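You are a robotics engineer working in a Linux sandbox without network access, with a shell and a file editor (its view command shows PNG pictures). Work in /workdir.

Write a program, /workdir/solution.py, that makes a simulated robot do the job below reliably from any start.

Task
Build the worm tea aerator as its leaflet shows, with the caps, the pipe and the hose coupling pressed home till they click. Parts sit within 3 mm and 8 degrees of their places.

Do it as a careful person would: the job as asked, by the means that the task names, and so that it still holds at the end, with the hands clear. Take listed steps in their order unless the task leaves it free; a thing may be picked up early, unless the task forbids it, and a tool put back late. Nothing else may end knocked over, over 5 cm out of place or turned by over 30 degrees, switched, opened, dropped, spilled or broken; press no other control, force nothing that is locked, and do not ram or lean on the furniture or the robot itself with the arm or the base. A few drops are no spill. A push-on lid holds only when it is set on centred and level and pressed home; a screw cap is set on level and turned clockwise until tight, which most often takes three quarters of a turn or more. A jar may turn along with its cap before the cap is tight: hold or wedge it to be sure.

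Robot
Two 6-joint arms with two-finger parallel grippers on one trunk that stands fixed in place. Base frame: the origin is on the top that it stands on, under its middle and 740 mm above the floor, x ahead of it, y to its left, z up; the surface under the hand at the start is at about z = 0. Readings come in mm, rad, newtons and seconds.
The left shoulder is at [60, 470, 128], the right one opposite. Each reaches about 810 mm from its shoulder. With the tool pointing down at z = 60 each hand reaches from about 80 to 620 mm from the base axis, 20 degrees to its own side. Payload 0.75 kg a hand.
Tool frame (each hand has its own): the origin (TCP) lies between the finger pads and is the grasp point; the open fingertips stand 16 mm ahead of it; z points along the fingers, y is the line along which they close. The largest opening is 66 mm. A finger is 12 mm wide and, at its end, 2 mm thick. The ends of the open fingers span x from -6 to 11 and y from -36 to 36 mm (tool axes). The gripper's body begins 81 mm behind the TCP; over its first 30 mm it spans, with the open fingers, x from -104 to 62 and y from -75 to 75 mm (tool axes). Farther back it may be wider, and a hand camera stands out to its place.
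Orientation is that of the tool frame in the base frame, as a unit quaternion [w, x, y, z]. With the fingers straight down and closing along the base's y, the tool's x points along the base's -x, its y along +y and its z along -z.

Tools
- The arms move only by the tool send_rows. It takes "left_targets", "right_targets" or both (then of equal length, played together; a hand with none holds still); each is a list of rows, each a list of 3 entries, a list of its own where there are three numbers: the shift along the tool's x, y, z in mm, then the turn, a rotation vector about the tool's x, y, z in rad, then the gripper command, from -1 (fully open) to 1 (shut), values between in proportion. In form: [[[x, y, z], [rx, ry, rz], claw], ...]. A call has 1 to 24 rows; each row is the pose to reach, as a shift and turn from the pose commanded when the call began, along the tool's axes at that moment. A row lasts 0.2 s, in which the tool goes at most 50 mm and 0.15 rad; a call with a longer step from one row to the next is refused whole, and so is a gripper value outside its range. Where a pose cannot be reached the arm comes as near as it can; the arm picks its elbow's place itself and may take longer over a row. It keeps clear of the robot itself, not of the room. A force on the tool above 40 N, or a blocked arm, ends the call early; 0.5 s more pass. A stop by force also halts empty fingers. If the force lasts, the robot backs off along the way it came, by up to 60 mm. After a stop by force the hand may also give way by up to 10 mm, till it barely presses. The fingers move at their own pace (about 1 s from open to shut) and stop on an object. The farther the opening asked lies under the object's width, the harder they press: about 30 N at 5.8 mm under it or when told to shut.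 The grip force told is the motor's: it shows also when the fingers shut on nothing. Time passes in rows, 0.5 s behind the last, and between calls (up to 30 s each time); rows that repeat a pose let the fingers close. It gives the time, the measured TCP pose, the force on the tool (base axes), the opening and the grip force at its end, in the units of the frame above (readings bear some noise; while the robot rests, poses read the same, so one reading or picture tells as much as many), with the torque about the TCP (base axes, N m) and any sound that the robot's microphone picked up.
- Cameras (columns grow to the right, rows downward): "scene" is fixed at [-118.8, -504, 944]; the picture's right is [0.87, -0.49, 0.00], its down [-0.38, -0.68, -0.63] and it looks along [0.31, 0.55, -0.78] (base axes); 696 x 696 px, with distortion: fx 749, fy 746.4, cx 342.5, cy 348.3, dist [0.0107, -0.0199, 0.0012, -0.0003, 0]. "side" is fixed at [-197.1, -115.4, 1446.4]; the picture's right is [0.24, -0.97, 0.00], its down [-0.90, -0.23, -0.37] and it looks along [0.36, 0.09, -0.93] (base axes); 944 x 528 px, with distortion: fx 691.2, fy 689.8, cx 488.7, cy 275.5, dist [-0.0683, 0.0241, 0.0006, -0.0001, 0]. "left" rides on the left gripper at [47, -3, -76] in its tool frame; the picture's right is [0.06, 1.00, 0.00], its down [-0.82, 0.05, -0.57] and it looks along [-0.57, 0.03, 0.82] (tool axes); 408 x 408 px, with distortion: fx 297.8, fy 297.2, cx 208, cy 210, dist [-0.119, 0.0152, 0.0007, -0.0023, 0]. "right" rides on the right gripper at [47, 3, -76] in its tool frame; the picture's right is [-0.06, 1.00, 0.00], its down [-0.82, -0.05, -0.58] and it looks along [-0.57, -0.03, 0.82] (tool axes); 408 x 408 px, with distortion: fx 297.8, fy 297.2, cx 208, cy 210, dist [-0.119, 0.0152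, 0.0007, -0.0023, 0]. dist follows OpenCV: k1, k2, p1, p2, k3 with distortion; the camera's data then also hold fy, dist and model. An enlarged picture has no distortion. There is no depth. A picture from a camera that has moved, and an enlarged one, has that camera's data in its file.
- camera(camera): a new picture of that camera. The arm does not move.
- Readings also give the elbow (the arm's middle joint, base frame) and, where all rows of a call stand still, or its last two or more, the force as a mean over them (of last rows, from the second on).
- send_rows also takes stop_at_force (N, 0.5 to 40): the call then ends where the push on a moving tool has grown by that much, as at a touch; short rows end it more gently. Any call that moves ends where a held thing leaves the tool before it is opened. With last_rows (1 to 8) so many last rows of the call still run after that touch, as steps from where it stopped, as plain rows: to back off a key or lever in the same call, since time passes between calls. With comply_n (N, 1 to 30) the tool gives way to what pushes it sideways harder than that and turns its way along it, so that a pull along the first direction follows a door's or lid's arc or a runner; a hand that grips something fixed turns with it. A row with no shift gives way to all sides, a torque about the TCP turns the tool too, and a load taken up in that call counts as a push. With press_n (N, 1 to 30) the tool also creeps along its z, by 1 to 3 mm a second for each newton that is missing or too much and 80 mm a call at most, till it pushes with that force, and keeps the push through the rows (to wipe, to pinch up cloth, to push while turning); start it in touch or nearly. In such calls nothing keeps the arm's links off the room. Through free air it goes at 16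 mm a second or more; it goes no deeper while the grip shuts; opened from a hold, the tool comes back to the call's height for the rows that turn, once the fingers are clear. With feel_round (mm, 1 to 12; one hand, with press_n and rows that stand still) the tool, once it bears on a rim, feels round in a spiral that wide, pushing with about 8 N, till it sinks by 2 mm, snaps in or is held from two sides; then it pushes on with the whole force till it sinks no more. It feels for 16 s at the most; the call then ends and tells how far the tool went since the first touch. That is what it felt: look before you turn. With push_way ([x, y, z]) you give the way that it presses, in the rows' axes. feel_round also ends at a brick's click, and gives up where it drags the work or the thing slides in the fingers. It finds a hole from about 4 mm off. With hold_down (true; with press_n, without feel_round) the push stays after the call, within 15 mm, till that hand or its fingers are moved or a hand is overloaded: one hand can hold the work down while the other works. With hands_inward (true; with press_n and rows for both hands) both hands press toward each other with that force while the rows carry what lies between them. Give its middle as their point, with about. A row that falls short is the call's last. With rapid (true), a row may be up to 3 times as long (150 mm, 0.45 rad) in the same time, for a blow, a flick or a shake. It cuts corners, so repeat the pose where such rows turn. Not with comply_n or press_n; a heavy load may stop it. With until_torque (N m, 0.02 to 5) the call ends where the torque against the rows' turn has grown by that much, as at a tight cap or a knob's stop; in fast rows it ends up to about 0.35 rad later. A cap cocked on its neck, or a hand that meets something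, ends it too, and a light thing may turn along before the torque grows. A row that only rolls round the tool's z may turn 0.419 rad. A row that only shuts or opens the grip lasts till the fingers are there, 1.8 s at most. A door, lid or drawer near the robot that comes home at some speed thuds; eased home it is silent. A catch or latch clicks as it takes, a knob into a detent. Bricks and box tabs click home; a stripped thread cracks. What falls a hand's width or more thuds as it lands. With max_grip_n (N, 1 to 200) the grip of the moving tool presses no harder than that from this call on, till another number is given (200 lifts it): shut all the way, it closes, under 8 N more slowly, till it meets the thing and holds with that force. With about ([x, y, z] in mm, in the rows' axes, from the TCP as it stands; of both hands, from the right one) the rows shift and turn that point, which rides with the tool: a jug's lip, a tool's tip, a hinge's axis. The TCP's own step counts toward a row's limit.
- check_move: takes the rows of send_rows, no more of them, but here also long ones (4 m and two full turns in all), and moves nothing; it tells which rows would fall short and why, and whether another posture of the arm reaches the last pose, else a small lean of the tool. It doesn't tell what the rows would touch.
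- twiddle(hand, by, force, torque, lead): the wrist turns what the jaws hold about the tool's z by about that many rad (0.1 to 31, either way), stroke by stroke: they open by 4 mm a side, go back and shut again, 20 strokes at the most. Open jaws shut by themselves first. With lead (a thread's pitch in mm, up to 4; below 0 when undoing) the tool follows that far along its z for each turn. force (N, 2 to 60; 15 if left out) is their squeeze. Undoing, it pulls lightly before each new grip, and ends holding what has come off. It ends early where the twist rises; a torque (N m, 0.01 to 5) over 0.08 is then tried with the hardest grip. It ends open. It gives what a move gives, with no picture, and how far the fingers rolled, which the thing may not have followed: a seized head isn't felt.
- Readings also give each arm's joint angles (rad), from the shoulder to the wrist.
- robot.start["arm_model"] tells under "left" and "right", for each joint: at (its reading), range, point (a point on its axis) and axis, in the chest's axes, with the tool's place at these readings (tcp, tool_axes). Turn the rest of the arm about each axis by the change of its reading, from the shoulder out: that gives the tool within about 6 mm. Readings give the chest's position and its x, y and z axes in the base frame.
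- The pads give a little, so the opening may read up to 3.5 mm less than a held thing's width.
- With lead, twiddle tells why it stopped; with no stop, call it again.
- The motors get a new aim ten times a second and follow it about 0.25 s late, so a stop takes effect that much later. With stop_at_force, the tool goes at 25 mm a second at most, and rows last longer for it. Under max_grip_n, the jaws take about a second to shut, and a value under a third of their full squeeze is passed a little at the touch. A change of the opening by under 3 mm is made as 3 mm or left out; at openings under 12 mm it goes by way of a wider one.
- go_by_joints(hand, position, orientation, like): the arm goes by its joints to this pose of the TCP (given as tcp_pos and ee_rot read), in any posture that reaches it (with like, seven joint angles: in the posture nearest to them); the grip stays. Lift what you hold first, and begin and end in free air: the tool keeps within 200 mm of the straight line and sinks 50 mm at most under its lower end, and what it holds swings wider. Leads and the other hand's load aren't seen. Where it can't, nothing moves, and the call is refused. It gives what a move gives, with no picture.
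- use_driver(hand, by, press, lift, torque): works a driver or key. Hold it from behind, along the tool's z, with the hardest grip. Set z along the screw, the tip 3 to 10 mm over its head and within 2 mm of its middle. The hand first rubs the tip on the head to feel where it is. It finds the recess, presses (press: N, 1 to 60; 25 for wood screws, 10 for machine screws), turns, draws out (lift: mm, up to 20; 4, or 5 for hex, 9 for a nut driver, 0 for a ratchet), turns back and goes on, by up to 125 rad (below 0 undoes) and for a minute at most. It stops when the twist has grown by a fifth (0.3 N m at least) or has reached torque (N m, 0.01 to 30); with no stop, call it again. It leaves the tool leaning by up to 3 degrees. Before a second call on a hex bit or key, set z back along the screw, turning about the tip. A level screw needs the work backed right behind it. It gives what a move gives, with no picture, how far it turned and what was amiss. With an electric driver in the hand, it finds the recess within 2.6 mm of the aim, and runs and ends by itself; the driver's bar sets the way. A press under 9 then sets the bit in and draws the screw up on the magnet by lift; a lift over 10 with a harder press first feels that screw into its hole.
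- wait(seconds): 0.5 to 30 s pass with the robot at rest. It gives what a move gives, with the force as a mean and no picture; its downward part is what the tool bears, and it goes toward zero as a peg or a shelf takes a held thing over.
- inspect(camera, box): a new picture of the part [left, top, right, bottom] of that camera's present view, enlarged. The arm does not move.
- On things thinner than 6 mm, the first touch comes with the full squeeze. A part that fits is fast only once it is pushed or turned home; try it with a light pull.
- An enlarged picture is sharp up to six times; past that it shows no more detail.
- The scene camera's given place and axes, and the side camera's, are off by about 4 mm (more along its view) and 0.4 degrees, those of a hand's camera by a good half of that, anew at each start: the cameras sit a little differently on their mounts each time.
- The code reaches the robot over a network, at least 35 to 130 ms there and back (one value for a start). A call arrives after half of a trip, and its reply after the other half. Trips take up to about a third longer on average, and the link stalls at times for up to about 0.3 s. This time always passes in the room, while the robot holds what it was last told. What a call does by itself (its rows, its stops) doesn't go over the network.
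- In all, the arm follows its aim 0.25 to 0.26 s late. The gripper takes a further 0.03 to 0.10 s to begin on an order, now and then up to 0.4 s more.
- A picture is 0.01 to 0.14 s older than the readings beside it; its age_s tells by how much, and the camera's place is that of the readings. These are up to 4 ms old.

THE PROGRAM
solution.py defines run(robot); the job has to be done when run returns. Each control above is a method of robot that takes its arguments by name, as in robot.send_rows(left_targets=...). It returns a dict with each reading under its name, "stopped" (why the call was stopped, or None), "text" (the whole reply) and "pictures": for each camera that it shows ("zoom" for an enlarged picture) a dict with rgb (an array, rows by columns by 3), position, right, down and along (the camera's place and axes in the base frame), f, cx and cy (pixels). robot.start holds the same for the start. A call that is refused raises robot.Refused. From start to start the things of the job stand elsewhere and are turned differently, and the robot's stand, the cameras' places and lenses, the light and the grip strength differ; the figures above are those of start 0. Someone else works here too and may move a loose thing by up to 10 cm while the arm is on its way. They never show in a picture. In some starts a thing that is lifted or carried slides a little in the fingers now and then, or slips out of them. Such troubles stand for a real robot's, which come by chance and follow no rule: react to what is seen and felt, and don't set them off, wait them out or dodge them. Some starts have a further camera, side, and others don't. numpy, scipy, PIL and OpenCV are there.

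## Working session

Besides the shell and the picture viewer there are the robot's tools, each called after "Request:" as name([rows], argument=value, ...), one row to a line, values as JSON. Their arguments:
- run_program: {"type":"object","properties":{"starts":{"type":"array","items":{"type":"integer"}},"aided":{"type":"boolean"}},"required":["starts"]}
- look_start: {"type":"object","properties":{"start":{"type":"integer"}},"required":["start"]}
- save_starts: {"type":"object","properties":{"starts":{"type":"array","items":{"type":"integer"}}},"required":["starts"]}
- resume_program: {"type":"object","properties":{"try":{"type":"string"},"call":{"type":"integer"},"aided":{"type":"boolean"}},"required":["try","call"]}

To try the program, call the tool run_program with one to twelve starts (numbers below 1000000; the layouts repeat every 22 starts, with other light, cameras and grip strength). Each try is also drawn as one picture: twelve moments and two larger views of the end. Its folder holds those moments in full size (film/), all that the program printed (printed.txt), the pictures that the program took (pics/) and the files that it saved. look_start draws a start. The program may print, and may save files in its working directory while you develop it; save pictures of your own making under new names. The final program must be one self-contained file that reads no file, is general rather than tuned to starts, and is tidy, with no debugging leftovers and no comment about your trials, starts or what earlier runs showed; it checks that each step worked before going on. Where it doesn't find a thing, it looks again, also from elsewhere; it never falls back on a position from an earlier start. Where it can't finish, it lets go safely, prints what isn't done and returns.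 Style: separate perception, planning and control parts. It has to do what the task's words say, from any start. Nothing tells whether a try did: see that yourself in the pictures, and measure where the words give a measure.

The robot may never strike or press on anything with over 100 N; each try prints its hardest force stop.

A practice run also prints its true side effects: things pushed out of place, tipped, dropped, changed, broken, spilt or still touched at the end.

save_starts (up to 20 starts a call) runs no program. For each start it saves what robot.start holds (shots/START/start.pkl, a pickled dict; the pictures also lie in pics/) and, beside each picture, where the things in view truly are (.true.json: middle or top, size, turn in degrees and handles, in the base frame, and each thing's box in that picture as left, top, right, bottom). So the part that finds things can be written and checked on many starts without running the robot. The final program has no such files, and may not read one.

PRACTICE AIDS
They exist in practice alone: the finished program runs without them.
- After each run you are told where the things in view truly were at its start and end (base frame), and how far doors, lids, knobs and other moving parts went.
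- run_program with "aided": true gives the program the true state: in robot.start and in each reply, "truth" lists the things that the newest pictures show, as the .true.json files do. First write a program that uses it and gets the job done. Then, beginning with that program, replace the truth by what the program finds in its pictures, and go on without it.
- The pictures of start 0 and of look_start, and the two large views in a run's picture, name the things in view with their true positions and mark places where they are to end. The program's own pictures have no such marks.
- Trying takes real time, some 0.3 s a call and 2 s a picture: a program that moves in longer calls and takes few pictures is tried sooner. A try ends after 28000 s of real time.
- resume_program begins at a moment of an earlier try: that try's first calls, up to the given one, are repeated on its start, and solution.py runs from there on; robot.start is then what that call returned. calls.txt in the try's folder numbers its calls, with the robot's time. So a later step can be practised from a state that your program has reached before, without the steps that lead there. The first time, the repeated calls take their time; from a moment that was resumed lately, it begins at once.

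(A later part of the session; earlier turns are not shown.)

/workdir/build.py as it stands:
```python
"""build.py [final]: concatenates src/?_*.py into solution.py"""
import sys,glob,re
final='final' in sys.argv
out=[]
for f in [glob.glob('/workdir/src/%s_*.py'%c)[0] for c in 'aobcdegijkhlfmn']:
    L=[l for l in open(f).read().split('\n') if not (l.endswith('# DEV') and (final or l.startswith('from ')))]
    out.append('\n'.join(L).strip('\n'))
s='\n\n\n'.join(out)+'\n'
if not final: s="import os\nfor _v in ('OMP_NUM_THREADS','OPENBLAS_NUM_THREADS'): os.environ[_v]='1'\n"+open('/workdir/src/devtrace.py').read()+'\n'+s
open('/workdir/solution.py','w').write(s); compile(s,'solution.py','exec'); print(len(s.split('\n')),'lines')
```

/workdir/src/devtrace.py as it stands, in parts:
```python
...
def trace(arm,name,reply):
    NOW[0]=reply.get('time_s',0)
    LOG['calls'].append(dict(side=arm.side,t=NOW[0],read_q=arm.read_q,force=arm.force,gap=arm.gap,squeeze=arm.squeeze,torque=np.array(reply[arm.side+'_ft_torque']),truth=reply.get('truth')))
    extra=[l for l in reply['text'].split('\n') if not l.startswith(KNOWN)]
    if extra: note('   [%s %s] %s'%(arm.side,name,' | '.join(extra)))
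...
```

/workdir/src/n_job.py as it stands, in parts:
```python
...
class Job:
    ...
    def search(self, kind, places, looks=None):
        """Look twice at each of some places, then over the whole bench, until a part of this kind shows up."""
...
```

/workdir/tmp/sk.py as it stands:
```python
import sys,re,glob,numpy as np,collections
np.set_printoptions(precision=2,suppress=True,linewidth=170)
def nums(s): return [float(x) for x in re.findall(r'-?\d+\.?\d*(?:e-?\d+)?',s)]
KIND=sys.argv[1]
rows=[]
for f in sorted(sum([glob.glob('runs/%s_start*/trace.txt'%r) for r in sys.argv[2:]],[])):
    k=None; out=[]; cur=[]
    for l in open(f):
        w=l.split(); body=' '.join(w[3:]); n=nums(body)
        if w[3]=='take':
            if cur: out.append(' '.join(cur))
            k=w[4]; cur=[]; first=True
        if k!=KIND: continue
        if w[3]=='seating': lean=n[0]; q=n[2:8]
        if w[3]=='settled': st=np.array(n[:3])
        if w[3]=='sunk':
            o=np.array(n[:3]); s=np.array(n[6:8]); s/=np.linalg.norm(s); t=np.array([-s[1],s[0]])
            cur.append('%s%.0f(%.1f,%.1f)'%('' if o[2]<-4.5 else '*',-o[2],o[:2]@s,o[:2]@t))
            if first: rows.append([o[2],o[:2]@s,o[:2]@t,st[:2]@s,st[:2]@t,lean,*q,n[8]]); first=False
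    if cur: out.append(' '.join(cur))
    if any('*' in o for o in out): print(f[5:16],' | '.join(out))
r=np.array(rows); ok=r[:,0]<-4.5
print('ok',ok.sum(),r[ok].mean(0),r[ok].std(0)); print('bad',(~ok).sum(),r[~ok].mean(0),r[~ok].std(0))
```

```bash
cd /workdir; for d in runs/032_*; do echo "$d snaps $(grep -c 'heard: snap' $d/trace.txt) pops $(grep -c 'heard: pop' $d/trace.txt) thud $(grep -c 'heard: thud' $d/trace.txt) thumb $(grep -c 'thumbing' $d/trace.txt) maxcap $(grep 'done cap' $d/trace.txt | awk '{print $NF}' | sort -n | tail -1) $(grep 'done coupling' $d/trace.txt | awk '{print $(NF-1),$NF}')"; done; grep -H "TROUBLE\|NO PLAN" runs/032_*/trace.txt | sed 's/  */ /g; s/runs\///; s/.trace.txt://' | cut -c1-130; for k in gasket stone cap pipe collar basket lid coupling; do python3 tmp/sk.py $k 032 | tail -1; done; grep -A12 "take cap" runs/032_start52/trace.txt | grep -c . ; grep "press \|heard\|down \|done cap" runs/032_start52/trace.txt | sed 's/  */ /g' | awk '$1>480 && $1<800' | cut -c1-130
```

```text
runs/032_start47 snaps 6 pops 0 thud 0 thumb 0 maxcap 1.36 True -0.06
runs/032_start52 snaps 6 pops 0 thud 0 thumb 1 maxcap 1.38 True 0.10
runs/032_start54 snaps 6 pops 0 thud 0 thumb 0 maxcap 0.81 True 0.09
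runs/032_start60 snaps 6 pops 0 thud 0 thumb 0 maxcap 0.76 True 0.18
runs/032_start72 snaps 6 pops 0 thud 0 thumb 0 maxcap 1.09 True 0.32
runs/032_start77 snaps 6 pops 0 thud 0 thumb 0 maxcap 1.07 True 0.54
runs/032_start78 snaps 6 pops 0 thud 0 thumb 0 maxcap 0.82 True 0.04
runs/032_start81 snaps 6 pops 0 thud 0 thumb 0 maxcap 0.66 True 1.29
runs/032_start83 snaps 6 pops 0 thud 0 thumb 0 maxcap 1.04 True 0.80
runs/032_start84 snaps 6 pops 0 thud 0 thumb 0 maxcap 0.68 True 0.93
runs/032_start88 snaps 6 pops 0 thud 0 thumb 0 maxcap 0.92 True 0.63
runs/032_start98 snaps 6 pops 0 thud 0 thumb 0 maxcap 1.11 True 2.07
032_start47 149.9 c87 v34 TROUBLE Missing the gasket is not where it was
032_start78 287.5 c157 v50 TROUBLE Trouble the gasket has moved
032_start78 289.7 c159 v51 TROUBLE Missing the gasket is not where it was
032_start84 589.4 c308 v87 TROUBLE Trouble the cap has moved
032_start84 596.6 c310 v88 TROUBLE Missing the cap is not where it was
032_start88 235.7 c131 v45 TROUBLE Trouble the gasket has moved
032_start88 238.0 c133 v46 TROUBLE Missing the gasket is not where it was
bad 1 [-3.16 -0.06 -0.44 -1.65  1.06 30.05 -1.13  0.69  1.24  0.    0.69  0.   -0.59] [0. 0. 0. 0. 0. 0. 0. 0. 0. 0. 0. 0. 0.]
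bad 0 [nan nan nan nan nan nan nan nan nan nan nan nan nan] [nan nan nan nan nan nan nan nan nan nan nan nan nan]
bad 3 [-1.45  2.48  0.11 -0.08  0.16 31.7   0.4   0.32  1.67  0.26  0.65 -0.34 -0.54] [ 1.23  1.48  0.66  0.32  0.32 10.28  0.93  0.24  0.43  0.38  0.31  0.49  0.15]
bad 1 [-0.87  4.15 -0.27 -0.09  0.31 10.12  1.15  0.48  1.15  0.    1.33  0.   -0.95] [0. 0. 0. 0. 0. 0. 0. 0. 0. 0. 0. 0. 0.]
bad 0 [nan nan nan nan nan nan nan nan nan nan nan nan nan] [nan nan nan nan nan nan nan nan nan nan nan nan nan]
bad 1 [-4.35 -0.91 -0.04 -0.33 -0.35 30.13  1.11  0.54  1.32  0.    0.75  0.   -0.67] [0. 0. 0. 0. 0. 0. 0. 0. 0. 0. 0. 0. 0.]
bad 1 [-4.31  0.35  0.72  0.28 -0.19 19.88  0.93  0.35  1.32  0.    1.12  0.   -0.73] [0. 0. 0. 0. 0. 0. 0. 0. 0. 0. 0. 0. 0.]
bad 7 [-3.83  0.68 -0.33 -0.27 -0.08 47.24  1.05  0.13  1.72  0.    0.46 -0.   -0.35] [0.7  0.37 0.51 0.43 0.39 3.16 0.08 0.14 0.19 0.01 0.11 0.   0.04]
69
 509.6 c266 v77 press 8 [-0.12 -0.13 1.08] [-0.03 -0.19 0.02] force [1.4 1.6 7. ]
 510.8 c267 v77 [right send_rows] heard: snap
 510.8 c267 v77 press 14 [ 0.13 -0.35 -0.04] [-0.08 -0.08 0.03] force [ 0.2 1.2 11.6]
 512.9 c268 v77 down 0.00 [ 0.28 -0.39 0.09] force [1.1 1.1 0.5]
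 518.1 c272 v78 done cap True 0.22
 562.2 c296 v83 press 8 [ 0.49 -0.07 1.03] [ 0.02 -0.02 -0.3 ] force [-0.5 -0.2 5.7]
 563.6 c297 v83 [right send_rows] heard: snap
 563.6 c297 v83 press 14 [ 0.27 -0.2 -0.05] [ 0.12 -0.1 -0.39] force [ 0.5 -0.4 11.2]
 565.7 c298 v83 down 0.00 [ 0.16 -0.16 0.07] force [1. 0.9 5.2]
 571.9 c302 v84 done cap True 0.04
 611.1 c322 v88 press 8 [ 0.35 -0.36 0.81] [-0.08 -0.2 -0.13] force [ 1.1 -3.1 8. ]
 612.3 c323 v88 [left send_rows] heard: snap
 612.3 c323 v88 press 14 [-0.25 -0.4 -0.07] [ 0.08 -0.16 -0.13] force [ 4.6 -7. 15.8]
 614.5 c324 v88 down 0.00 [-0.21 -0.32 0.02] force [ 2.2 -1.9 2.9]
 619.4 c328 v89 done cap True 0.43
 665.0 c347 v92 set down [ 101.44 -178.96 12.04] [-0.93 -0.38 -0.01] force [-2. -2.8 1.2]
 717.1 c372 v97 press 8 [-0.3 -0.2 3.4] [-0.13 -0.6 0.33] force [-1.5 -5. 9.9]
 718.2 c373 v97 press 14 [-0.43 -0.22 3.22] [-0.25 -0.98 0.63] force [-1.3 0.2 16.2]
 719.4 c374 v97 press 20 [-0.7 -0.27 3.14] [-0.46 -1.48 1.02] force [-1.8 -2.7 22.2]
 720.6 c375 v97 press 25 [-0.9 -0.63 2.78] [-0.84 -1.65 1.46] force [-3.8 -4. 24.5]
 721.8 c376 v97 press 30 [-0.93 -0.38 2.75] [-0.85 -2.01 1.5 ] force [-2.3 -3.4 33. ]
 724.0 c378 v98 down 0.00 [-0.34 -1.01 3.71] force [-0.6 -5.8 9.1]
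 731.6 c382 v99 done cap False 1.38
 741.6 c389 v100 [right send_rows] heard: snap
 741.6 c389 v100 press 8 [-0.11 -0.22 1.35] [ 0.12 -0.1 0.04] force [ 3.8 8.1 12. ]
 748.9 c394 v101 done cap True 0.34
 781.0 c410 v105 press 8 [0.19 0.46 0.31] [ 0.04 -0.05 0.12] force [1. 1.2 6.7]
 782.2 c411 v105 press 14 [-0.17 -0.48 0.03] [-0.11 -0.01 0.12] force [-3.3 -3.7 9.7]
 783.4 c412 v105 [right send_rows] heard: snap
 783.4 c412 v105 press 20 [ 0.26 -0.33 -1.23] [-0.15 -0.17 0.12] force [ 2.8 5.3 20.9]
 785.6 c413 v105 down 0.00 [ 0.36 -0.54 -1.03] force [-0.1 0.9 0.4]/workdir/tmp/sk.py:23: RuntimeWarning: Mean of empty slice.
  print('ok',ok.sum(),r[ok].mean(0),r[ok].std(0)); print('bad',(~ok).sum(),r[~ok].mean(0),r[~ok].std(0))
numpy/_core/_methods.py:136: RuntimeWarning: invalid value encountered in divide
  ret = um.true_divide(
numpy/_core/_methods.py:222: RuntimeWarning: Degrees of freedom <= 0 for slice
  ret = _var(a, axis=axis, dtype=dtype, out=out, ddof=ddof,
numpy/_core/_methods.py:180: RuntimeWarning: invalid value encountered in divide
  arrmean = um.true_divide(arrmean, div, out=arrmean,
numpy/_core/_methods.py:211: RuntimeWarning: invalid value encountered in divide
  ret = um.true_divide(
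/workdir/tmp/sk.py:23: RuntimeWarning: Mean of empty slice.
  print('ok',ok.sum(),r[ok].mean(0),r[ok].std(0)); print('bad',(~ok).sum(),r[~ok].mean(0),r[~ok].std(0))
numpy/_core/_methods.py:136: RuntimeWarning: invalid value encountered in divide
  ret = um.true_divide(
numpy/_core/_methods.py:222: RuntimeWarning: Degrees of freedom <= 0 for slice
  ret = _var(a, axis=axis, dtype=dtype, out=out, ddof=ddof,
numpy/_core/_methods.py:180: RuntimeWarning: invalid value encountered in divide
  arrmean = um.true_divide(arrmean, div, out=arrmean,
numpy/_core/_methods.py:211: RuntimeWarning: invalid value encountered in divide
  ret = um.true_divide(
```

```bash
cd /workdir && cat tmp/sk.py; python3 tmp/sk.py coupling 032 2>/dev/null | cut -c1-170
```

```text
import sys,re,glob,numpy as np,collections
np.set_printoptions(precision=2,suppress=True,linewidth=170)
def nums(s): return [float(x) for x in re.findall(r'-?\d+\.?\d*(?:e-?\d+)?',s)]
KIND=sys.argv[1]
rows=[]
for f in sorted(sum([glob.glob('runs/%s_start*/trace.txt'%r) for r in sys.argv[2:]],[])):
    k=None; out=[]; cur=[]
    for l in open(f):
        w=l.split(); body=' '.join(w[3:]); n=nums(body)
        if w[3]=='take':
            if cur: out.append(' '.join(cur))
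            k=w[4]; cur=[]; first=True
        if k!=KIND: continue
        if w[3]=='seating': lean=n[0]; q=n[2:8]
        if w[3]=='settled': st=np.array(n[:3])
        if w[3]=='sunk':
            o=np.array(n[:3]); s=np.array(n[6:8]); s/=np.linalg.norm(s); t=np.array([-s[1],s[0]])
            cur.append('%s%.0f(%.1f,%.1f)'%('' if o[2]<-4.5 else '*',-o[2],o[:2]@s,o[:2]@t))
            if first: rows.append([o[2],o[:2]@s,o[:2]@t,st[:2]@s,st[:2]@t,lean,*q,n[8]]); first=False
    if cur: out.append(' '.join(cur))
    if any('*' in o for o in out): print(f[5:16],' | '.join(out))
r=np.array(rows); ok=r[:,0]<-4.5
print('ok',ok.sum(),r[ok].mean(0),r[ok].std(0)); print('bad',(~ok).sum(),r[~ok].mean(0),r[~ok].std(0))
032_start47 *4(0.3,0.0)
032_start52 *2(1.2,-0.5)
032_start60 *3(0.5,0.6)
032_start72 *4(0.6,-1.1)
032_start81 *4(0.9,-0.6)
032_start83 *4(1.1,-0.6)
032_start88 *4(0.1,-0.1)
ok 5 [-4.99  0.75  0.24  0.29  0.01 43.86  1.04  0.1   1.73  0.    0.54  0.   -0.39] [0.27 0.51 0.48 0.3  0.23 2.85 0.1  0.05 0.08 0.   0.09 0.   0.04]
bad 7 [-3.83  0.68 -0.33 -0.27 -0.08 47.24  1.05  0.13  1.72  0.    0.46 -0.   -0.35] [0.7  0.37 0.51 0.43 0.39 3.16 0.08 0.14 0.19 0.01 0.11 0.   0.04]
```

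```bash
cd /workdir && python3 - <<'E'
import glob,re,collections
C=collections.defaultdict(list)
for f in sorted(glob.glob('runs/02[12]_*/trace.txt')+glob.glob('runs/032_*/trace.txt')):
    n=0
    for l in open(f):
        if ' sunk ' in l: n+=1
        m=re.search(r' done (\w+)',l)
        if m and n: C[(f[5:8],m[1])].append(n); n=0
for k in ('gasket','stone','cap','pipe','collar','basket','lid','coupling'):
    print(k,[(r,dict(collections.Counter(C[(r,k)]))) for r in('021','022','032')])
E
```

```text
gasket [('021', {10: 1, 1: 41, 6: 2, 4: 1, 2: 2, 3: 1}), ('022', {1: 46, 2: 2}), ('032', {1: 47, 5: 1})]
stone [('021', {1: 41, 2: 5, 3: 1, 4: 1}), ('022', {1: 48}), ('032', {1: 48})]
cap [('021', {1: 48}), ('022', {1: 47, 2: 1}), ('032', {1: 46, 2: 2})]
pipe [('021', {1: 12}), ('022', {1: 12}), ('032', {1: 11, 2: 1})]
collar [('021', {1: 12}), ('022', {1: 11, 4: 1}), ('032', {1: 12})]
basket [('021', {2: 1, 1: 10}), ('022', {1: 12}), ('032', {1: 11, 4: 1})]
lid [('021', {1: 11}), ('022', {2: 1, 1: 11}), ('032', {1: 11, 4: 1})]
coupling [('021', {1: 11}), ('022', {1: 10, 2: 2}), ('032', {1: 12})]
```

```bash
cd /workdir && cp solution.py tmp/solution_dev_032.py && python3 build.py final && sed -n 1,45p solution.py && grep -n -i "open(\|pickle\|json\|os\.\|DEV\b\|note(\|mark(\|trace\|truth\|start [0-9]\|trial\|TODO" solution.py | grep -v "WIDE_OPEN"; awk 'length>130' solution.py | wc -l
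```

```text
2879 lines
"""Builds the worm tea aerator: gaskets, stones and caps on the four posts, then pipe, collar, basket, lid and coupling.

Perception   fits the parts' outlines to the hand cameras' pictures, and calibrates the arms by the same fits.
Planning     chooses arm, grasp and way for each part, clear of all that perception knows of.
Control      moves the soft arms, threads each part on by sight and presses it until it clicks.
The job      surveys the bench, fills the seats in the leaflet's order, checks each one and recovers from troubles.
"""
import contextlib
import copy
import itertools
import math
import re

import cv2
import numpy as np
from scipy.spatial.transform import Rotation

# ======================================================================================
# Geometry: millimetres and radians; a pose is a 4 x 4 matrix
# ======================================================================================

EX, EY, UP = np.eye(3)
IDENTITY = np.eye(4)
DEG = math.pi / 180
norm = np.linalg.norm


def unit(v):
    v = np.asarray(v, float)
    return v / np.maximum(norm(v, axis=-1, keepdims=True), 1e-12)


def turn(vector):
    """Rotation matrix of a rotation vector."""
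    return cv2.Rodrigues(np.asarray(vector, float))[0]


def turn_x(angle):
    c, s = math.cos(angle), math.sin(angle)
    return np.array([[1, 0, 0], [0, c, -s], [0, s, c]])


def turn_y(angle):
    c, s = math.cos(angle), math.sin(angle)
    return np.array([[c, 0, s], [0, 1, 0], [-s, 0, c]])
0
```

Request:
run_program(starts=[20,21,68,70,86,87,89,93,95,97,101,102])

```text
start 20: the program ran to its end; ended at 891 s after 518 calls; force stops 0; side effects: none; picture: runs/033_start20/film.png
truly, at the start (base frame, mm): rubber gasket middle [462.0, 105.0, 6.0], turned 98.0 degrees; air stone middle [459.0, 396.0, 23.0], turned 169.0 degrees; rubber gasket middle [448.0, 240.0, 6.0], turned -151.0 degrees; air stone middle [365.0, 254.0, 32.0], turned 1.0 degrees; rubber gasket middle [342.0, 206.0, 15.0], turned 0.0 degrees; air stone middle [301.0, 405.0, 23.0], turned -47.0 degrees; rubber gasket middle [356.0, 366.0, 13.0], turned 67.0 degrees; air stone middle [394.0, 96.0, 23.0], turned 16.0 degrees; spacer collar middle [267.0, -217.0, 16.0], turned -156.0 degrees; mesh basket middle [348.0, -240.0, 49.0], turned 2.0 degrees; basket lid middle [312.0, -341.0, 19.0], turned -111.0 degrees; stone cap middle [198.0, 205.0, 9.0], turned 153.0 degrees; stone cap middle [202.0, 390.0, 9.0], turned -73.0 degrees; stone cap middle [198.0, 295.0, 12.0], turned -76.0 degrees; stone cap middle [277.0, 257.0, 18.0], turned 140.0 degrees; air pipe middle [371.0, -419.0, 92.0], turned -88.0 degrees
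truly, at the end (base frame, mm): rubber gasket middle [275.0, -90.0, 33.0], turned 40.0 degrees; air stone middle [275.0, -89.0, 62.0], turned 70.0 degrees; rubber gasket middle [375.0, 10.0, 33.0], turned 176.0 degrees; air stone middle [275.0, 9.0, 62.0], turned -74.0 degrees; rubber gasket middle [274.0, 10.0, 33.0], turned -81.0 degrees; air stone middle [375.0, 10.0, 62.0], turned -91.0 degrees; rubber gasket middle [375.0, -90.0, 33.0], turned -79.0 degrees; air stone middle [376.0, -90.0, 62.0], turned 6.0 degrees; spacer collar middle [325.0, -41.0, 56.0], turned -169.0 degrees; mesh basket middle [325.0, -41.0, 107.0], turned -23.0 degrees; basket lid middle [325.0, -41.0, 157.0], turned -80.0 degrees; stone cap middle [275.0, -90.0, 93.0], turned 100.0 degrees; stone cap middle [375.0, 10.0, 93.0], turned 126.0 degrees; stone cap middle [275.0, 10.0, 93.0], turned 100.0 degrees; stone cap middle [375.0, -90.0, 93.0], turned 80.0 degrees; air pipe middle [325.0, -40.0, 110.0], turned -40.0 degrees
The aerator is built.

start 21: the program ran to its end; ended at 957 s after 611 calls; force stops 0; side effects: none; picture: runs/033_start21/film.png
truly, at the start (base frame, mm): rubber gasket middle [322.0, 228.0, 15.0], turned 115.0 degrees; air stone middle [291.0, 145.0, 23.0], turned 171.0 degrees; rubber gasket middle [454.0, 164.0, 6.0], turned -86.0 degrees; air stone middle [380.0, 321.0, 32.0], turned -90.0 degrees; rubber gasket middle [456.0, 372.0, 6.0], turned 26.0 degrees; air stone middle [456.0, 443.0, 23.0], turned -85.0 degrees; rubber gasket middle [345.0, 451.0, 6.0], turned 11.0 degrees; air stone middle [456.0, 299.0, 23.0], turned -68.0 degrees; spacer collar middle [199.0, -360.0, 11.0], turned -134.0 degrees; mesh basket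 middle [440.0, -257.0, 46.0], turned 78.0 degrees; basket lid middle [243.0, -258.0, 19.0], turned -119.0 degrees; stone cap middle [200.0, 340.0, 9.0], turned -54.0 degrees; stone cap middle [242.0, 441.0, 9.0], turned -165.0 degrees; stone cap middle [198.0, 201.0, 9.0], turned -56.0 degrees; stone cap middle [256.0, 301.0, 18.0], turned -36.0 degrees; air pipe middle [380.0, -350.0, 92.0], turned -92.0 degrees
truly, at the end (base frame, mm): rubber gasket middle [375.0, 59.0, 33.0], turned 119.0 degrees; air stone middle [275.0, 59.0, 62.0], turned 164.0 degrees; rubber gasket middle [376.0, -41.0, 33.0], turned -106.0 degrees; air stone middle [275.0, -40.0, 62.0], turned -131.0 degrees; rubber gasket middle [275.0, -40.0, 33.0], turned -25.0 degrees; air stone middle [375.0, 59.0, 62.0], turned -161.0 degrees; rubber gasket middle [275.0, 60.0, 33.0], turned -47.0 degrees; air stone middle [375.0, -40.0, 62.0], turned -118.0 degrees; spacer collar middle [324.0, 9.0, 56.0], turned 129.0 degrees; mesh basket middle [325.0, 9.0, 107.0], turned 125.0 degrees; basket lid middle [325.0, 9.0, 157.0], turned -64.0 degrees; stone cap middle [275.0, -40.0, 93.0], turned -108.0 degrees; stone cap middle [375.0, 60.0, 93.0], turned 122.0 degrees; stone cap middle [275.0, 60.0, 93.0], turned -71.0 degrees; stone cap middle [375.0, -40.0, 93.0], turned -8.0 degrees; air pipe middle [325.0, 10.0, 110.0], turned -52.0 degrees
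The aerator is built.

start 68: the program ran to its end; ended at 974 s after 569 calls; force stops 0; side effects: none; picture: runs/033_start68/film.png
truly, at the start (base frame, mm): rubber gasket middle [454.0, 200.0, 6.0], turned 165.0 degrees; air stone middle [322.0, 315.0, 32.0], turned 117.0 degrees; rubber gasket middle [322.0, 397.0, 6.0], turned 145.0 degrees; air stone middle [350.0, 239.0, 32.0], turned -4.0 degrees; rubber gasket middle [321.0, 185.0, 15.0], turned 4.0 degrees; air stone middle [432.0, 379.0, 23.0], turned 29.0 degrees; rubber gasket middle [437.0, 112.0, 6.0], turned -24.0 degrees; air stone middle [403.0, 227.0, 32.0], turned -84.0 degrees; spacer collar middle [281.0, -287.0, 20.0], turned 21.0 degrees; mesh basket middle [346.0, -205.0, 49.0], turned -167.0 degrees; basket lid middle [209.0, -333.0, 16.0], turned 158.0 degrees; stone cap middle [274.0, 312.0, 18.0], turned -172.0 degrees; stone cap middle [225.0, 255.0, 18.0], turned 163.0 degrees; stone cap middle [269.0, 393.0, 9.0], turned -160.0 degrees; stone cap middle [171.0, 145.0, 9.0], turned -85.0 degrees; air pipe middle [382.0, -390.0, 92.0], turned -91.0 degrees
truly, at the end (base frame, mm): rubber gasket middle [275.0, -90.0, 33.0], turned 115.0 degrees; air stone middle [275.0, 10.0, 62.0], turned 82.0 degrees; rubber gasket middle [375.0, 10.0, 33.0], turned 107.0 degrees; air stone middle [275.0, -89.0, 62.0], turned -65.0 degrees; rubber gasket middle [275.0, 10.0, 33.0], turned 33.0 degrees; air stone middle [375.0, 10.0, 62.0], turned -13.0 degrees; rubber gasket middle [375.0, -89.0, 33.0], turned -73.0 degrees; air stone middle [375.0, -89.0, 62.0], turned -19.0 degrees; spacer collar middle [325.0, -41.0, 56.0], turned -6.0 degrees; mesh basket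 middle [325.0, -40.0, 107.0], turned -107.0 degrees; basket lid middle [324.0, -40.0, 157.0], turned 49.0 degrees; stone cap middle [275.0, -90.0, 93.0], turned -170.0 degrees; stone cap middle [375.0, -90.0, 93.0], turned 110.0 degrees; stone cap middle [375.0, 10.0, 93.0], turned 164.0 degrees; stone cap middle [275.0, 10.0, 93.0], turned -99.0 degrees; air pipe middle [325.0, -40.0, 110.0], turned -44.0 degrees
The aerator is built.

start 70: the program ran to its end; ended at 867 s after 516 calls; force stops 0; side effects: none; picture: runs/033_start70/film.png
truly, at the start (base frame, mm): rubber gasket middle [393.0, 440.0, 6.0], turned 49.0 degrees; air stone middle [309.0, 439.0, 23.0], turned -33.0 degrees; rubber gasket middle [344.0, 301.0, 15.0], turned -172.0 degrees; air stone middle [407.0, 299.0, 23.0], turned -71.0 degrees; rubber gasket middle [326.0, 164.0, 13.0], turned 138.0 degrees; air stone middle [397.0, 145.0, 23.0], turned 102.0 degrees; rubber gasket middle [268.0, 361.0, 15.0], turned 131.0 degrees; air stone middle [343.0, 235.0, 32.0], turned -131.0 degrees; spacer collar middle [268.0, -330.0, 20.0], turned 42.0 degrees; mesh basket middle [352.0, -198.0, 49.0], turned -87.0 degrees; basket lid middle [154.0, -276.0, 16.0], turned 35.0 degrees; stone cap middle [155.0, 301.0, 13.0], turned 179.0 degrees; stone cap middle [145.0, 205.0, 9.0], turned -179.0 degrees; stone cap middle [209.0, 229.0, 18.0], turned -13.0 degrees; stone cap middle [216.0, 341.0, 18.0], turned -41.0 degrees; air pipe middle [317.0, -358.0, 92.0], turned -99.0 degrees
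truly, at the end (base frame, mm): rubber gasket middle [325.0, 60.0, 33.0], turned -17.0 degrees; air stone middle [225.0, 60.0, 62.0], turned -95.0 degrees; rubber gasket middle [225.0, -40.0, 33.0], turned 147.0 degrees; air stone middle [325.0, 60.0, 62.0], turned -102.0 degrees; rubber gasket middle [325.0, -40.0, 33.0], turned 146.0 degrees; air stone middle [325.0, -40.0, 62.0], turned 83.0 degrees; rubber gasket middle [225.0, 60.0, 33.0], turned 104.0 degrees; air stone middle [225.0, -40.0, 62.0], turned -165.0 degrees; spacer collar middle [275.0, 10.0, 56.0], turned 120.0 degrees; mesh basket middle [275.0, 10.0, 107.0], turned -108.0 degrees; basket lid middle [275.0, 10.0, 157.0], turned -40.0 degrees; stone cap middle [225.0, 60.0, 93.0], turned -114.0 degrees; stone cap middle [225.0, -40.0, 93.0], turned 61.0 degrees; stone cap middle [325.0, -40.0, 93.0], turned 29.0 degrees; stone cap middle [325.0, 60.0, 93.0], turned -103.0 degrees; air pipe middle [275.0, 10.0, 110.0], turned -58.0 degrees
The aerator is built.

start 86: the program ran to its end; ended at 2000 s after 3554 calls; force stops 0; side effects: none; picture: runs/033_start86/film.png
truly, at the start (base frame, mm): rubber gasket middle [462.0, 105.0, 6.0], turned 98.0 degrees; air stone middle [460.0, 396.0, 23.0], turned 169.0 degrees; rubber gasket middle [448.0, 240.0, 6.0], turned -151.0 degrees; air stone middle [365.0, 254.0, 32.0], turned 1.0 degrees; rubber gasket middle [342.0, 206.0, 15.0], turned 0.0 degrees; air stone middle [302.0, 405.0, 23.0], turned -47.0 degrees; rubber gasket middle [357.0, 366.0, 13.0], turned 67.0 degrees; air stone middle [394.0, 96.0, 23.0], turned 16.0 degrees; spacer collar middle [267.0, -217.0, 16.0], turned -156.0 degrees; mesh basket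 middle [348.0, -240.0, 49.0], turned 2.0 degrees; basket lid middle [311.0, -341.0, 19.0], turned -112.0 degrees; stone cap middle [199.0, 205.0, 9.0], turned 153.0 degrees; stone cap middle [203.0, 390.0, 9.0], turned -73.0 degrees; stone cap middle [199.0, 295.0, 12.0], turned -76.0 degrees; stone cap middle [277.0, 257.0, 18.0], turned 140.0 degrees; air pipe middle [371.0, -419.0, 92.0], turned -88.0 degrees
truly, at the end (base frame, mm): rubber gasket middle [275.0, -89.0, 33.0], turned 40.0 degrees; air stone middle [275.0, -89.0, 62.0], turned 80.0 degrees; rubber gasket middle [375.0, 10.0, 33.0], turned -176.0 degrees; air stone middle [275.0, 10.0, 62.0], turned -77.0 degrees; rubber gasket middle [276.0, 10.0, 33.0], turned -80.0 degrees; air stone middle [375.0, 10.0, 62.0], turned -89.0 degrees; rubber gasket middle [375.0, -91.0, 33.0], turned -79.0 degrees; air stone middle [374.0, -91.0, 62.0], turned 6.0 degrees; spacer collar middle [325.0, -41.0, 56.0], turned -168.0 degrees; mesh basket middle [325.0, -41.0, 107.0], turned -23.0 degrees; basket lid middle [325.0, -41.0, 157.0], turned -80.0 degrees; stone cap middle [375.0, -90.0, 93.0], turned 80.0 degrees; stone cap middle [275.0, -90.0, 93.0], turned 123.0 degrees; stone cap middle [375.0, 10.0, 93.0], turned 90.0 degrees; stone cap middle [275.0, 10.0, 93.0], turned 106.0 degrees; air pipe middle [325.0, -40.0, 110.0], turned -40.0 degrees
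Stopped: no coupling can be taken.
Not in place or not clicked home: coupling.

start 87: the program ran to its end; ended at 886 s after 580 calls; force stops 0; side effects: none; picture: runs/033_start87/film.png
truly, at the start (base frame, mm): rubber gasket middle [322.0, 228.0, 15.0], turned 115.0 degrees; air stone middle [291.0, 145.0, 23.0], turned 171.0 degrees; rubber gasket middle [454.0, 164.0, 6.0], turned -86.0 degrees; air stone middle [380.0, 321.0, 32.0], turned -90.0 degrees; rubber gasket middle [456.0, 372.0, 6.0], turned 26.0 degrees; air stone middle [456.0, 443.0, 23.0], turned -85.0 degrees; rubber gasket middle [345.0, 451.0, 6.0], turned 11.0 degrees; air stone middle [456.0, 299.0, 23.0], turned -68.0 degrees; spacer collar middle [199.0, -360.0, 11.0], turned -134.0 degrees; mesh basket middle [440.0, -257.0, 46.0], turned 78.0 degrees; basket lid middle [243.0, -258.0, 19.0], turned -119.0 degrees; stone cap middle [200.0, 340.0, 9.0], turned -54.0 degrees; stone cap middle [242.0, 441.0, 9.0], turned -165.0 degrees; stone cap middle [198.0, 201.0, 9.0], turned -56.0 degrees; stone cap middle [256.0, 301.0, 18.0], turned -36.0 degrees; air pipe middle [380.0, -350.0, 92.0], turned -92.0 degrees
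truly, at the end (base frame, mm): rubber gasket middle [276.0, -40.0, 33.0], turned 104.0 degrees; air stone middle [275.0, 60.0, 62.0], turned 163.0 degrees; rubber gasket middle [275.0, 59.0, 33.0], turned -88.0 degrees; air stone middle [276.0, -40.0, 62.0], turned -132.0 degrees; rubber gasket middle [375.0, -40.0, 33.0], turned -47.0 degrees; air stone middle [375.0, 60.0, 62.0], turned -163.0 degrees; rubber gasket middle [375.0, 60.0, 33.0], turned -37.0 degrees; air stone middle [374.0, -40.0, 62.0], turned -87.0 degrees; spacer collar middle [325.0, 10.0, 56.0], turned 129.0 degrees; mesh basket middle [325.0, 10.0, 107.0], turned 124.0 degrees; basket lid middle [324.0, 10.0, 157.0], turned -65.0 degrees; stone cap middle [375.0, 60.0, 93.0], turned -93.0 degrees; stone cap middle [275.0, 60.0, 93.0], turned 173.0 degrees; stone cap middle [375.0, -40.0, 93.0], turned -97.0 degrees; stone cap middle [275.0, -40.0, 93.0], turned -62.0 degrees; air pipe middle [325.0, 10.0, 110.0], turned -52.0 degrees
The aerator is built.

start 89: the program ran to its end; ended at 925 s after 490 calls; force stops 0; side effects: none; picture: runs/033_start89/film.png
truly, at the start (base frame, mm): rubber gasket middle [406.0, 415.0, 13.0], turned 168.0 degrees; air stone middle [508.0, 397.0, 14.0], turned -94.0 degrees; rubber gasket middle [374.0, 280.0, 15.0], turned 176.0 degrees; air stone middle [468.0, 147.0, 23.0], turned -15.0 degrees; rubber gasket middle [495.0, 309.0, 6.0], turned 22.0 degrees; air stone middle [430.0, 259.0, 32.0], turned -90.0 degrees; rubber gasket middle [365.0, 197.0, 15.0], turned -90.0 degrees; air stone middle [418.0, 358.0, 32.0], turned 153.0 degrees; spacer collar middle [420.0, -404.0, 16.0], turned 65.0 degrees; mesh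 basket middle [429.0, -159.0, 49.0], turned -86.0 degrees; basket lid middle [252.0, -236.0, 17.0], turned -104.0 degrees; stone cap middle [311.0, 141.0, 9.0], turned 164.0 degrees; stone cap middle [292.0, 273.0, 18.0], turned 2.0 degrees; stone cap middle [289.0, 435.0, 9.0], turned 49.0 degrees; stone cap middle [254.0, 141.0, 9.0], turned 83.0 degrees; air pipe middle [400.0, -343.0, 92.0], turned -102.0 degrees
truly, at the end (base frame, mm): rubber gasket middle [425.0, -41.0, 33.0], turned 20.0 degrees; air stone middle [325.0, 60.0, 62.0], turned 32.0 degrees; rubber gasket middle [325.0, 60.0, 33.0], turned -164.0 degrees; air stone middle [425.0, -41.0, 62.0], turned -62.0 degrees; rubber gasket middle [325.0, -39.0, 33.0], turned 10.0 degrees; air stone middle [325.0, -40.0, 62.0], turned -108.0 degrees; rubber gasket middle [425.0, 60.0, 33.0], turned -95.0 degrees; air stone middle [425.0, 60.0, 62.0], turned 167.0 degrees; spacer collar middle [375.0, 9.0, 56.0], turned -138.0 degrees; mesh basket middle [374.0, 10.0, 107.0], turned -24.0 degrees; basket lid middle [375.0, 10.0, 157.0], turned 158.0 degrees; stone cap middle [325.0, -40.0, 93.0], turned -175.0 degrees; stone cap middle [425.0, 60.0, 93.0], turned -6.0 degrees; stone cap middle [325.0, 60.0, 93.0], turned 2.0 degrees; stone cap middle [425.0, -40.0, 93.0], turned 75.0 degrees; air pipe middle [375.0, 10.0, 110.0], turned -66.0 degrees
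The aerator is built.

start 93: the program ran to its end; ended at 939 s after 573 calls; force stops 0; side effects: none; picture: runs/033_start93/film.png
truly, at the start (base frame, mm): rubber gasket middle [356.0, 328.0, 15.0], turned 44.0 degrees; air stone middle [446.0, 318.0, 23.0], turned 87.0 degrees; rubber gasket middle [342.0, 266.0, 15.0], turned -123.0 degrees; air stone middle [426.0, 392.0, 23.0], turned 52.0 degrees; rubber gasket middle [438.0, 172.0, 6.0], turned 9.0 degrees; air stone middle [408.0, 241.0, 32.0], turned 60.0 degrees; rubber gasket middle [304.0, 387.0, 6.0], turned 9.0 degrees; air stone middle [349.0, 153.0, 32.0], turned 28.0 degrees; spacer collar middle [412.0, -462.0, 16.0], turned -7.0 degrees; mesh basket middle [443.0, -293.0, 40.0], turned -169.0 degrees; basket lid middle [201.0, -202.0, 15.0], turned 1.0 degrees; stone cap middle [215.0, 392.0, 9.0], turned 108.0 degrees; stone cap middle [197.0, 252.0, 9.0], turned 33.0 degrees; stone cap middle [266.0, 312.0, 18.0], turned 16.0 degrees; stone cap middle [424.0, 86.0, 9.0], turned -11.0 degrees; air pipe middle [369.0, -413.0, 92.0], turned -87.0 degrees
truly, at the end (base frame, mm): rubber gasket middle [376.0, 10.0, 33.0], turned 16.0 degrees; air stone middle [276.0, 10.0, 62.0], turned 43.0 degrees; rubber gasket middle [375.0, -91.0, 33.0], turned 164.0 degrees; air stone middle [375.0, 11.0, 62.0], turned 8.0 degrees; rubber gasket middle [274.0, -89.0, 33.0], turned -67.0 degrees; air stone middle [375.0, -90.0, 62.0], turned 77.0 degrees; rubber gasket middle [276.0, 11.0, 33.0], turned -38.0 degrees; air stone middle [274.0, -89.0, 62.0], turned -9.0 degrees; spacer collar middle [324.0, -40.0, 56.0], turned 88.0 degrees; mesh basket middle [325.0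, -39.0, 107.0], turned -90.0 degrees; basket lid middle [325.0, -39.0, 157.0], turned -18.0 degrees; stone cap middle [275.0, 11.0, 93.0], turned -50.0 degrees; stone cap middle [375.0, 10.0, 93.0], turned 5.0 degrees; stone cap middle [275.0, -89.0, 93.0], turned 30.0 degrees; stone cap middle [375.0, -90.0, 93.0], turned 4.0 degrees; air pipe middle [325.0, -40.0, 110.0], turned -39.0 degrees
The aerator is built.

start 95: the program ran to its end; ended at 924 s after 530 calls; force stops 0; side effects: none; picture: runs/033_start95/film.png
truly, at the start (base frame, mm): rubber gasket middle [347.0, 402.0, 6.0], turned -28.0 degrees; air stone middle [459.0, 234.0, 14.0], turned 93.0 degrees; rubber gasket middle [295.0, 201.0, 15.0], turned 25.0 degrees; air stone middle [406.0, 388.0, 23.0], turned 104.0 degrees; rubber gasket middle [459.0, 96.0, 6.0], turned -45.0 degrees; air stone middle [350.0, 211.0, 32.0], turned -55.0 degrees; rubber gasket middle [363.0, 109.0, 11.0], turned -150.0 degrees; air stone middle [453.0, 317.0, 23.0], turned 54.0 degrees; spacer collar middle [228.0, -388.0, 20.0], turned -84.0 degrees; mesh basket middle [394.0, -239.0, 49.0], turned 126.0 degrees; basket lid middle [195.0, -277.0, 15.0], turned -28.0 degrees; stone cap middle [197.0, 214.0, 9.0], turned 122.0 degrees; stone cap middle [231.0, 381.0, 9.0], turned -119.0 degrees; stone cap middle [223.0, 286.0, 18.0], turned -50.0 degrees; stone cap middle [200.0, 124.0, 9.0], turned 36.0 degrees; air pipe middle [375.0, -395.0, 92.0], turned -90.0 degrees
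truly, at the end (base frame, mm): rubber gasket middle [376.0, 10.0, 33.0], turned -71.0 degrees; air stone middle [275.0, 11.0, 62.0], turned -171.0 degrees; rubber gasket middle [275.0, 10.0, 33.0], turned -21.0 degrees; air stone middle [274.0, -89.0, 62.0], turned 78.0 degrees; rubber gasket middle [275.0, -89.0, 33.0], turned -72.0 degrees; air stone middle [375.0, 11.0, 62.0], turned -74.0 degrees; rubber gasket middle [375.0, -90.0, 33.0], turned -135.0 degrees; air stone middle [375.0, -90.0, 62.0], turned -76.0 degrees; spacer collar middle [325.0, -40.0, 56.0], turned 42.0 degrees; mesh basket middle [325.0, -40.0, 107.0], turned -166.0 degrees; basket lid middle [324.0, -39.0, 157.0], turned 10.0 degrees; stone cap middle [375.0, 10.0, 93.0], turned 112.0 degrees; stone cap middle [275.0, 10.0, 93.0], turned -126.0 degrees; stone cap middle [275.0, -90.0, 93.0], turned -116.0 degrees; stone cap middle [375.0, -90.0, 93.0], turned 39.0 degrees; air pipe middle [325.0, -40.0, 110.0], turned -45.0 degrees
The aerator is built.

start 97: the program ran to its end; ended at 901 s after 522 calls; force stops 0; side effects: none; picture: runs/033_start97/film.png
truly, at the start (base frame, mm): rubber gasket middle [505.0, 165.0, 6.0], turned -154.0 degrees; air stone middle [390.0, 228.0, 32.0], turned -107.0 degrees; rubber gasket middle [431.0, 110.0, 11.0], turned 48.0 degrees; air stone middle [375.0, 299.0, 32.0], turned -54.0 degrees; rubber gasket middle [336.0, 183.0, 15.0], turned -2.0 degrees; air stone middle [447.0, 186.0, 32.0], turned 27.0 degrees; rubber gasket middle [372.0, 99.0, 6.0], turned 47.0 degrees; air stone middle [507.0, 329.0, 23.0], turned -60.0 degrees; spacer collar middle [247.0, -204.0, 11.0], turned 149.0 degrees; mesh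 basket middle [482.0, -308.0, 46.0], turned -58.0 degrees; basket lid middle [279.0, -316.0, 19.0], turned -11.0 degrees; stone cap middle [254.0, 378.0, 9.0], turned 87.0 degrees; stone cap middle [288.0, 91.0, 9.0], turned 177.0 degrees; stone cap middle [281.0, 332.0, 18.0], turned 82.0 degrees; stone cap middle [254.0, 254.0, 13.0], turned -110.0 degrees; air pipe middle [425.0, -395.0, 92.0], turned -90.0 degrees
truly, at the end (base frame, mm): rubber gasket middle [425.0, 10.0, 33.0], turned -66.0 degrees; air stone middle [325.0, -90.0, 62.0], turned -91.0 degrees; rubber gasket middle [425.0, -90.0, 33.0], turned 75.0 degrees; air stone middle [325.0, 10.0, 62.0], turned -86.0 degrees; rubber gasket middle [325.0, 10.0, 33.0], turned -16.0 degrees; air stone middle [425.0, 10.0, 62.0], turned 13.0 degrees; rubber gasket middle [326.0, -90.0, 33.0], turned 73.0 degrees; air stone middle [424.0, -90.0, 62.0], turned 168.0 degrees; spacer collar middle [376.0, -40.0, 56.0], turned -142.0 degrees; mesh basket middle [375.0, -41.0, 107.0], turned -32.0 degrees; basket lid middle [375.0, -40.0, 157.0], turned 48.0 degrees; stone cap middle [325.0, 10.0, 93.0], turned 66.0 degrees; stone cap middle [425.0, -90.0, 93.0], turned -169.0 degrees; stone cap middle [425.0, 10.0, 93.0], turned 18.0 degrees; stone cap middle [325.0, -90.0, 93.0], turned 3.0 degrees; air pipe middle [375.0, -40.0, 110.0], turned -48.0 degrees
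The aerator is built.

start 101: the program ran to its end; ended at 949 s after 566 calls; force stops 0; side effects: none; picture: runs/033_start101/film.png
truly, at the start (base frame, mm): rubber gasket middle [428.0, 362.0, 15.0], turned 159.0 degrees; air stone middle [470.0, 438.0, 23.0], turned 52.0 degrees; rubber gasket middle [365.0, 196.0, 15.0], turned 163.0 degrees; air stone middle [424.0, 291.0, 32.0], turned 127.0 degrees; rubber gasket middle [508.0, 278.0, 6.0], turned 96.0 degrees; air stone middle [506.0, 342.0, 23.0], turned -37.0 degrees; rubber gasket middle [500.0, 168.0, 6.0], turned -137.0 degrees; air stone middle [352.0, 449.0, 23.0], turned 169.0 degrees; spacer collar middle [267.0, -171.0, 16.0], turned -142.0 degrees; mesh basket middle [484.0, -263.0, 45.0], turned -25.0 degrees; basket lid middle [360.0, -316.0, 19.0], turned -10.0 degrees; stone cap middle [248.0, 411.0, 9.0], turned 178.0 degrees; stone cap middle [291.0, 238.0, 18.0], turned -56.0 degrees; stone cap middle [318.0, 378.0, 18.0], turned -2.0 degrees; stone cap middle [250.0, 300.0, 9.0], turned 153.0 degrees; air pipe middle [410.0, -383.0, 92.0], turned -94.0 degrees
truly, at the end (base frame, mm): rubber gasket middle [325.0, 60.0, 33.0], turned 166.0 degrees; air stone middle [425.0, 61.0, 62.0], turned 8.0 degrees; rubber gasket middle [326.0, -40.0, 33.0], turned 163.0 degrees; air stone middle [326.0, -41.0, 62.0], turned 121.0 degrees; rubber gasket middle [425.0, 61.0, 33.0], turned 100.0 degrees; air stone middle [426.0, -39.0, 62.0], turned -31.0 degrees; rubber gasket middle [426.0, -40.0, 33.0], turned -130.0 degrees; air stone middle [325.0, 60.0, 62.0], turned 115.0 degrees; spacer collar middle [375.0, 10.0, 56.0], turned 163.0 degrees; mesh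 basket middle [376.0, 11.0, 107.0], turned 14.0 degrees; basket lid middle [375.0, 10.0, 157.0], turned 66.0 degrees; stone cap middle [325.0, 60.0, 93.0], turned 168.0 degrees; stone cap middle [426.0, -39.0, 93.0], turned -20.0 degrees; stone cap middle [425.0, 61.0, 93.0], turned -31.0 degrees; stone cap middle [326.0, -40.0, 93.0], turned 87.0 degrees; air pipe middle [375.0, 11.0, 110.0], turned -51.0 degrees
The aerator is built.

start 102: the program ran to its end; ended at 910 s after 506 calls; force stops 0; side effects: none; picture: runs/033_start102/film.png
truly, at the start (base frame, mm): rubber gasket middle [454.0, 357.0, 15.0], turned -116.0 degrees; air stone middle [444.0, 449.0, 32.0], turned 147.0 degrees; rubber gasket middle [403.0, 196.0, 6.0], turned -125.0 degrees; air stone middle [495.0, 423.0, 23.0], turned 69.0 degrees; rubber gasket middle [498.0, 239.0, 6.0], turned -165.0 degrees; air stone middle [376.0, 409.0, 32.0], turned -139.0 degrees; rubber gasket middle [371.0, 279.0, 15.0], turned 77.0 degrees; air stone middle [430.0, 247.0, 32.0], turned -90.0 degrees; spacer collar middle [347.0, -118.0, 20.0], turned -94.0 degrees; mesh basket middle [424.0, -228.0, 49.0], turned -87.0 degrees; basket lid middle [247.0, -280.0, 15.0], turned -43.0 degrees; stone cap middle [296.0, 326.0, 18.0], turned 115.0 degrees; stone cap middle [260.0, 479.0, 9.0], turned 173.0 degrees; stone cap middle [248.0, 393.0, 12.0], turned 76.0 degrees; stone cap middle [302.0, 230.0, 18.0], turned 56.0 degrees; air pipe middle [426.0, -278.0, 92.0], turned -90.0 degrees
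truly, at the end (base frame, mm): rubber gasket middle [325.0, 10.0, 33.0], turned -161.0 degrees; air stone middle [325.0, 110.0, 62.0], turned 81.0 degrees; rubber gasket middle [325.0, 110.0, 33.0], turned -80.0 degrees; air stone middle [325.0, 10.0, 62.0], turned 15.0 degrees; rubber gasket middle [425.0, 10.0, 33.0], turned 156.0 degrees; air stone middle [426.0, 110.0, 62.0], turned -174.0 degrees; rubber gasket middle [425.0, 110.0, 33.0], turned 79.0 degrees; air stone middle [425.0, 10.0, 62.0], turned -110.0 degrees; spacer collar middle [375.0, 60.0, 56.0], turned -112.0 degrees; mesh basket middle [375.0, 61.0, 107.0], turned 29.0 degrees; basket lid middle [375.0, 60.0, 157.0], turned -165.0 degrees; stone cap middle [325.0, 10.0, 93.0], turned 101.0 degrees; stone cap middle [425.0, 110.0, 93.0], turned 142.0 degrees; stone cap middle [325.0, 110.0, 93.0], turned -94.0 degrees; stone cap middle [425.0, 10.0, 93.0], turned 94.0 degrees; air pipe middle [375.0, 60.0, 110.0], turned -58.0 degrees
The aerator is built.
```

```bash
cd /workdir && ls runs | tail -30 && cat runs/033_start86/printed.txt | head -50 && ls runs/033_start86 runs/033_start86/pics | head -80
```

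```text
026_start69
027_start2
028_start32
029_start32
030_start32
031_start32
032_start47
032_start52
032_start54
032_start60
032_start72
032_start77
032_start78
032_start81
032_start83
032_start84
032_start88
032_start98
033_start101
033_start102
033_start20
033_start21
033_start68
033_start70
033_start86
033_start87
033_start89
033_start93
033_start95
033_start97
Stopped: no coupling can be taken.
Not in place or not clicked home: coupling.
runs/033_start86:
calls.txt
film
film.png
pics
printed.txt
solution.py

runs/033_start86/pics:
000_left.json
000_left.png
000_right.json
000_right.png
000_scene.json
000_scene.png
000_side.json
000_side.png
009_left.json
009_left.png
011_zoom.json
011_zoom.png
014_zoom.json
014_zoom.png
016_zoom.json
016_zoom.png
019_zoom.json
019_zoom.png
021_zoom.json
021_zoom.png
024_zoom.json
024_zoom.png
027_left.json
027_left.png
030_left.json
030_left.png
032_left.json
032_left.png
035_left.json
035_left.png
037_left.json
037_left.png
040_left.json
040_left.png
042_left.json
042_left.png
046_right.json
046_right.png
049_zoom.json
049_zoom.png
051_zoom.json
051_zoom.png
054_zoom.json
054_zoom.png
056_zoom.json
056_zoom.png
059_zoom.json
059_zoom.png
061_zoom.json
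061_zoom.png
065_right.json
065_right.png
067_right.json
067_right.png
070_right.json
070_right.png
072_right.json
072_right.png
075_right.json
075_right.png
077_right.json
077_right.png
080_right.json
080_right.png
084_left.json
084_left.png
088_left.json
088_left.png
097_left.json
097_left.png
100_left.json
```

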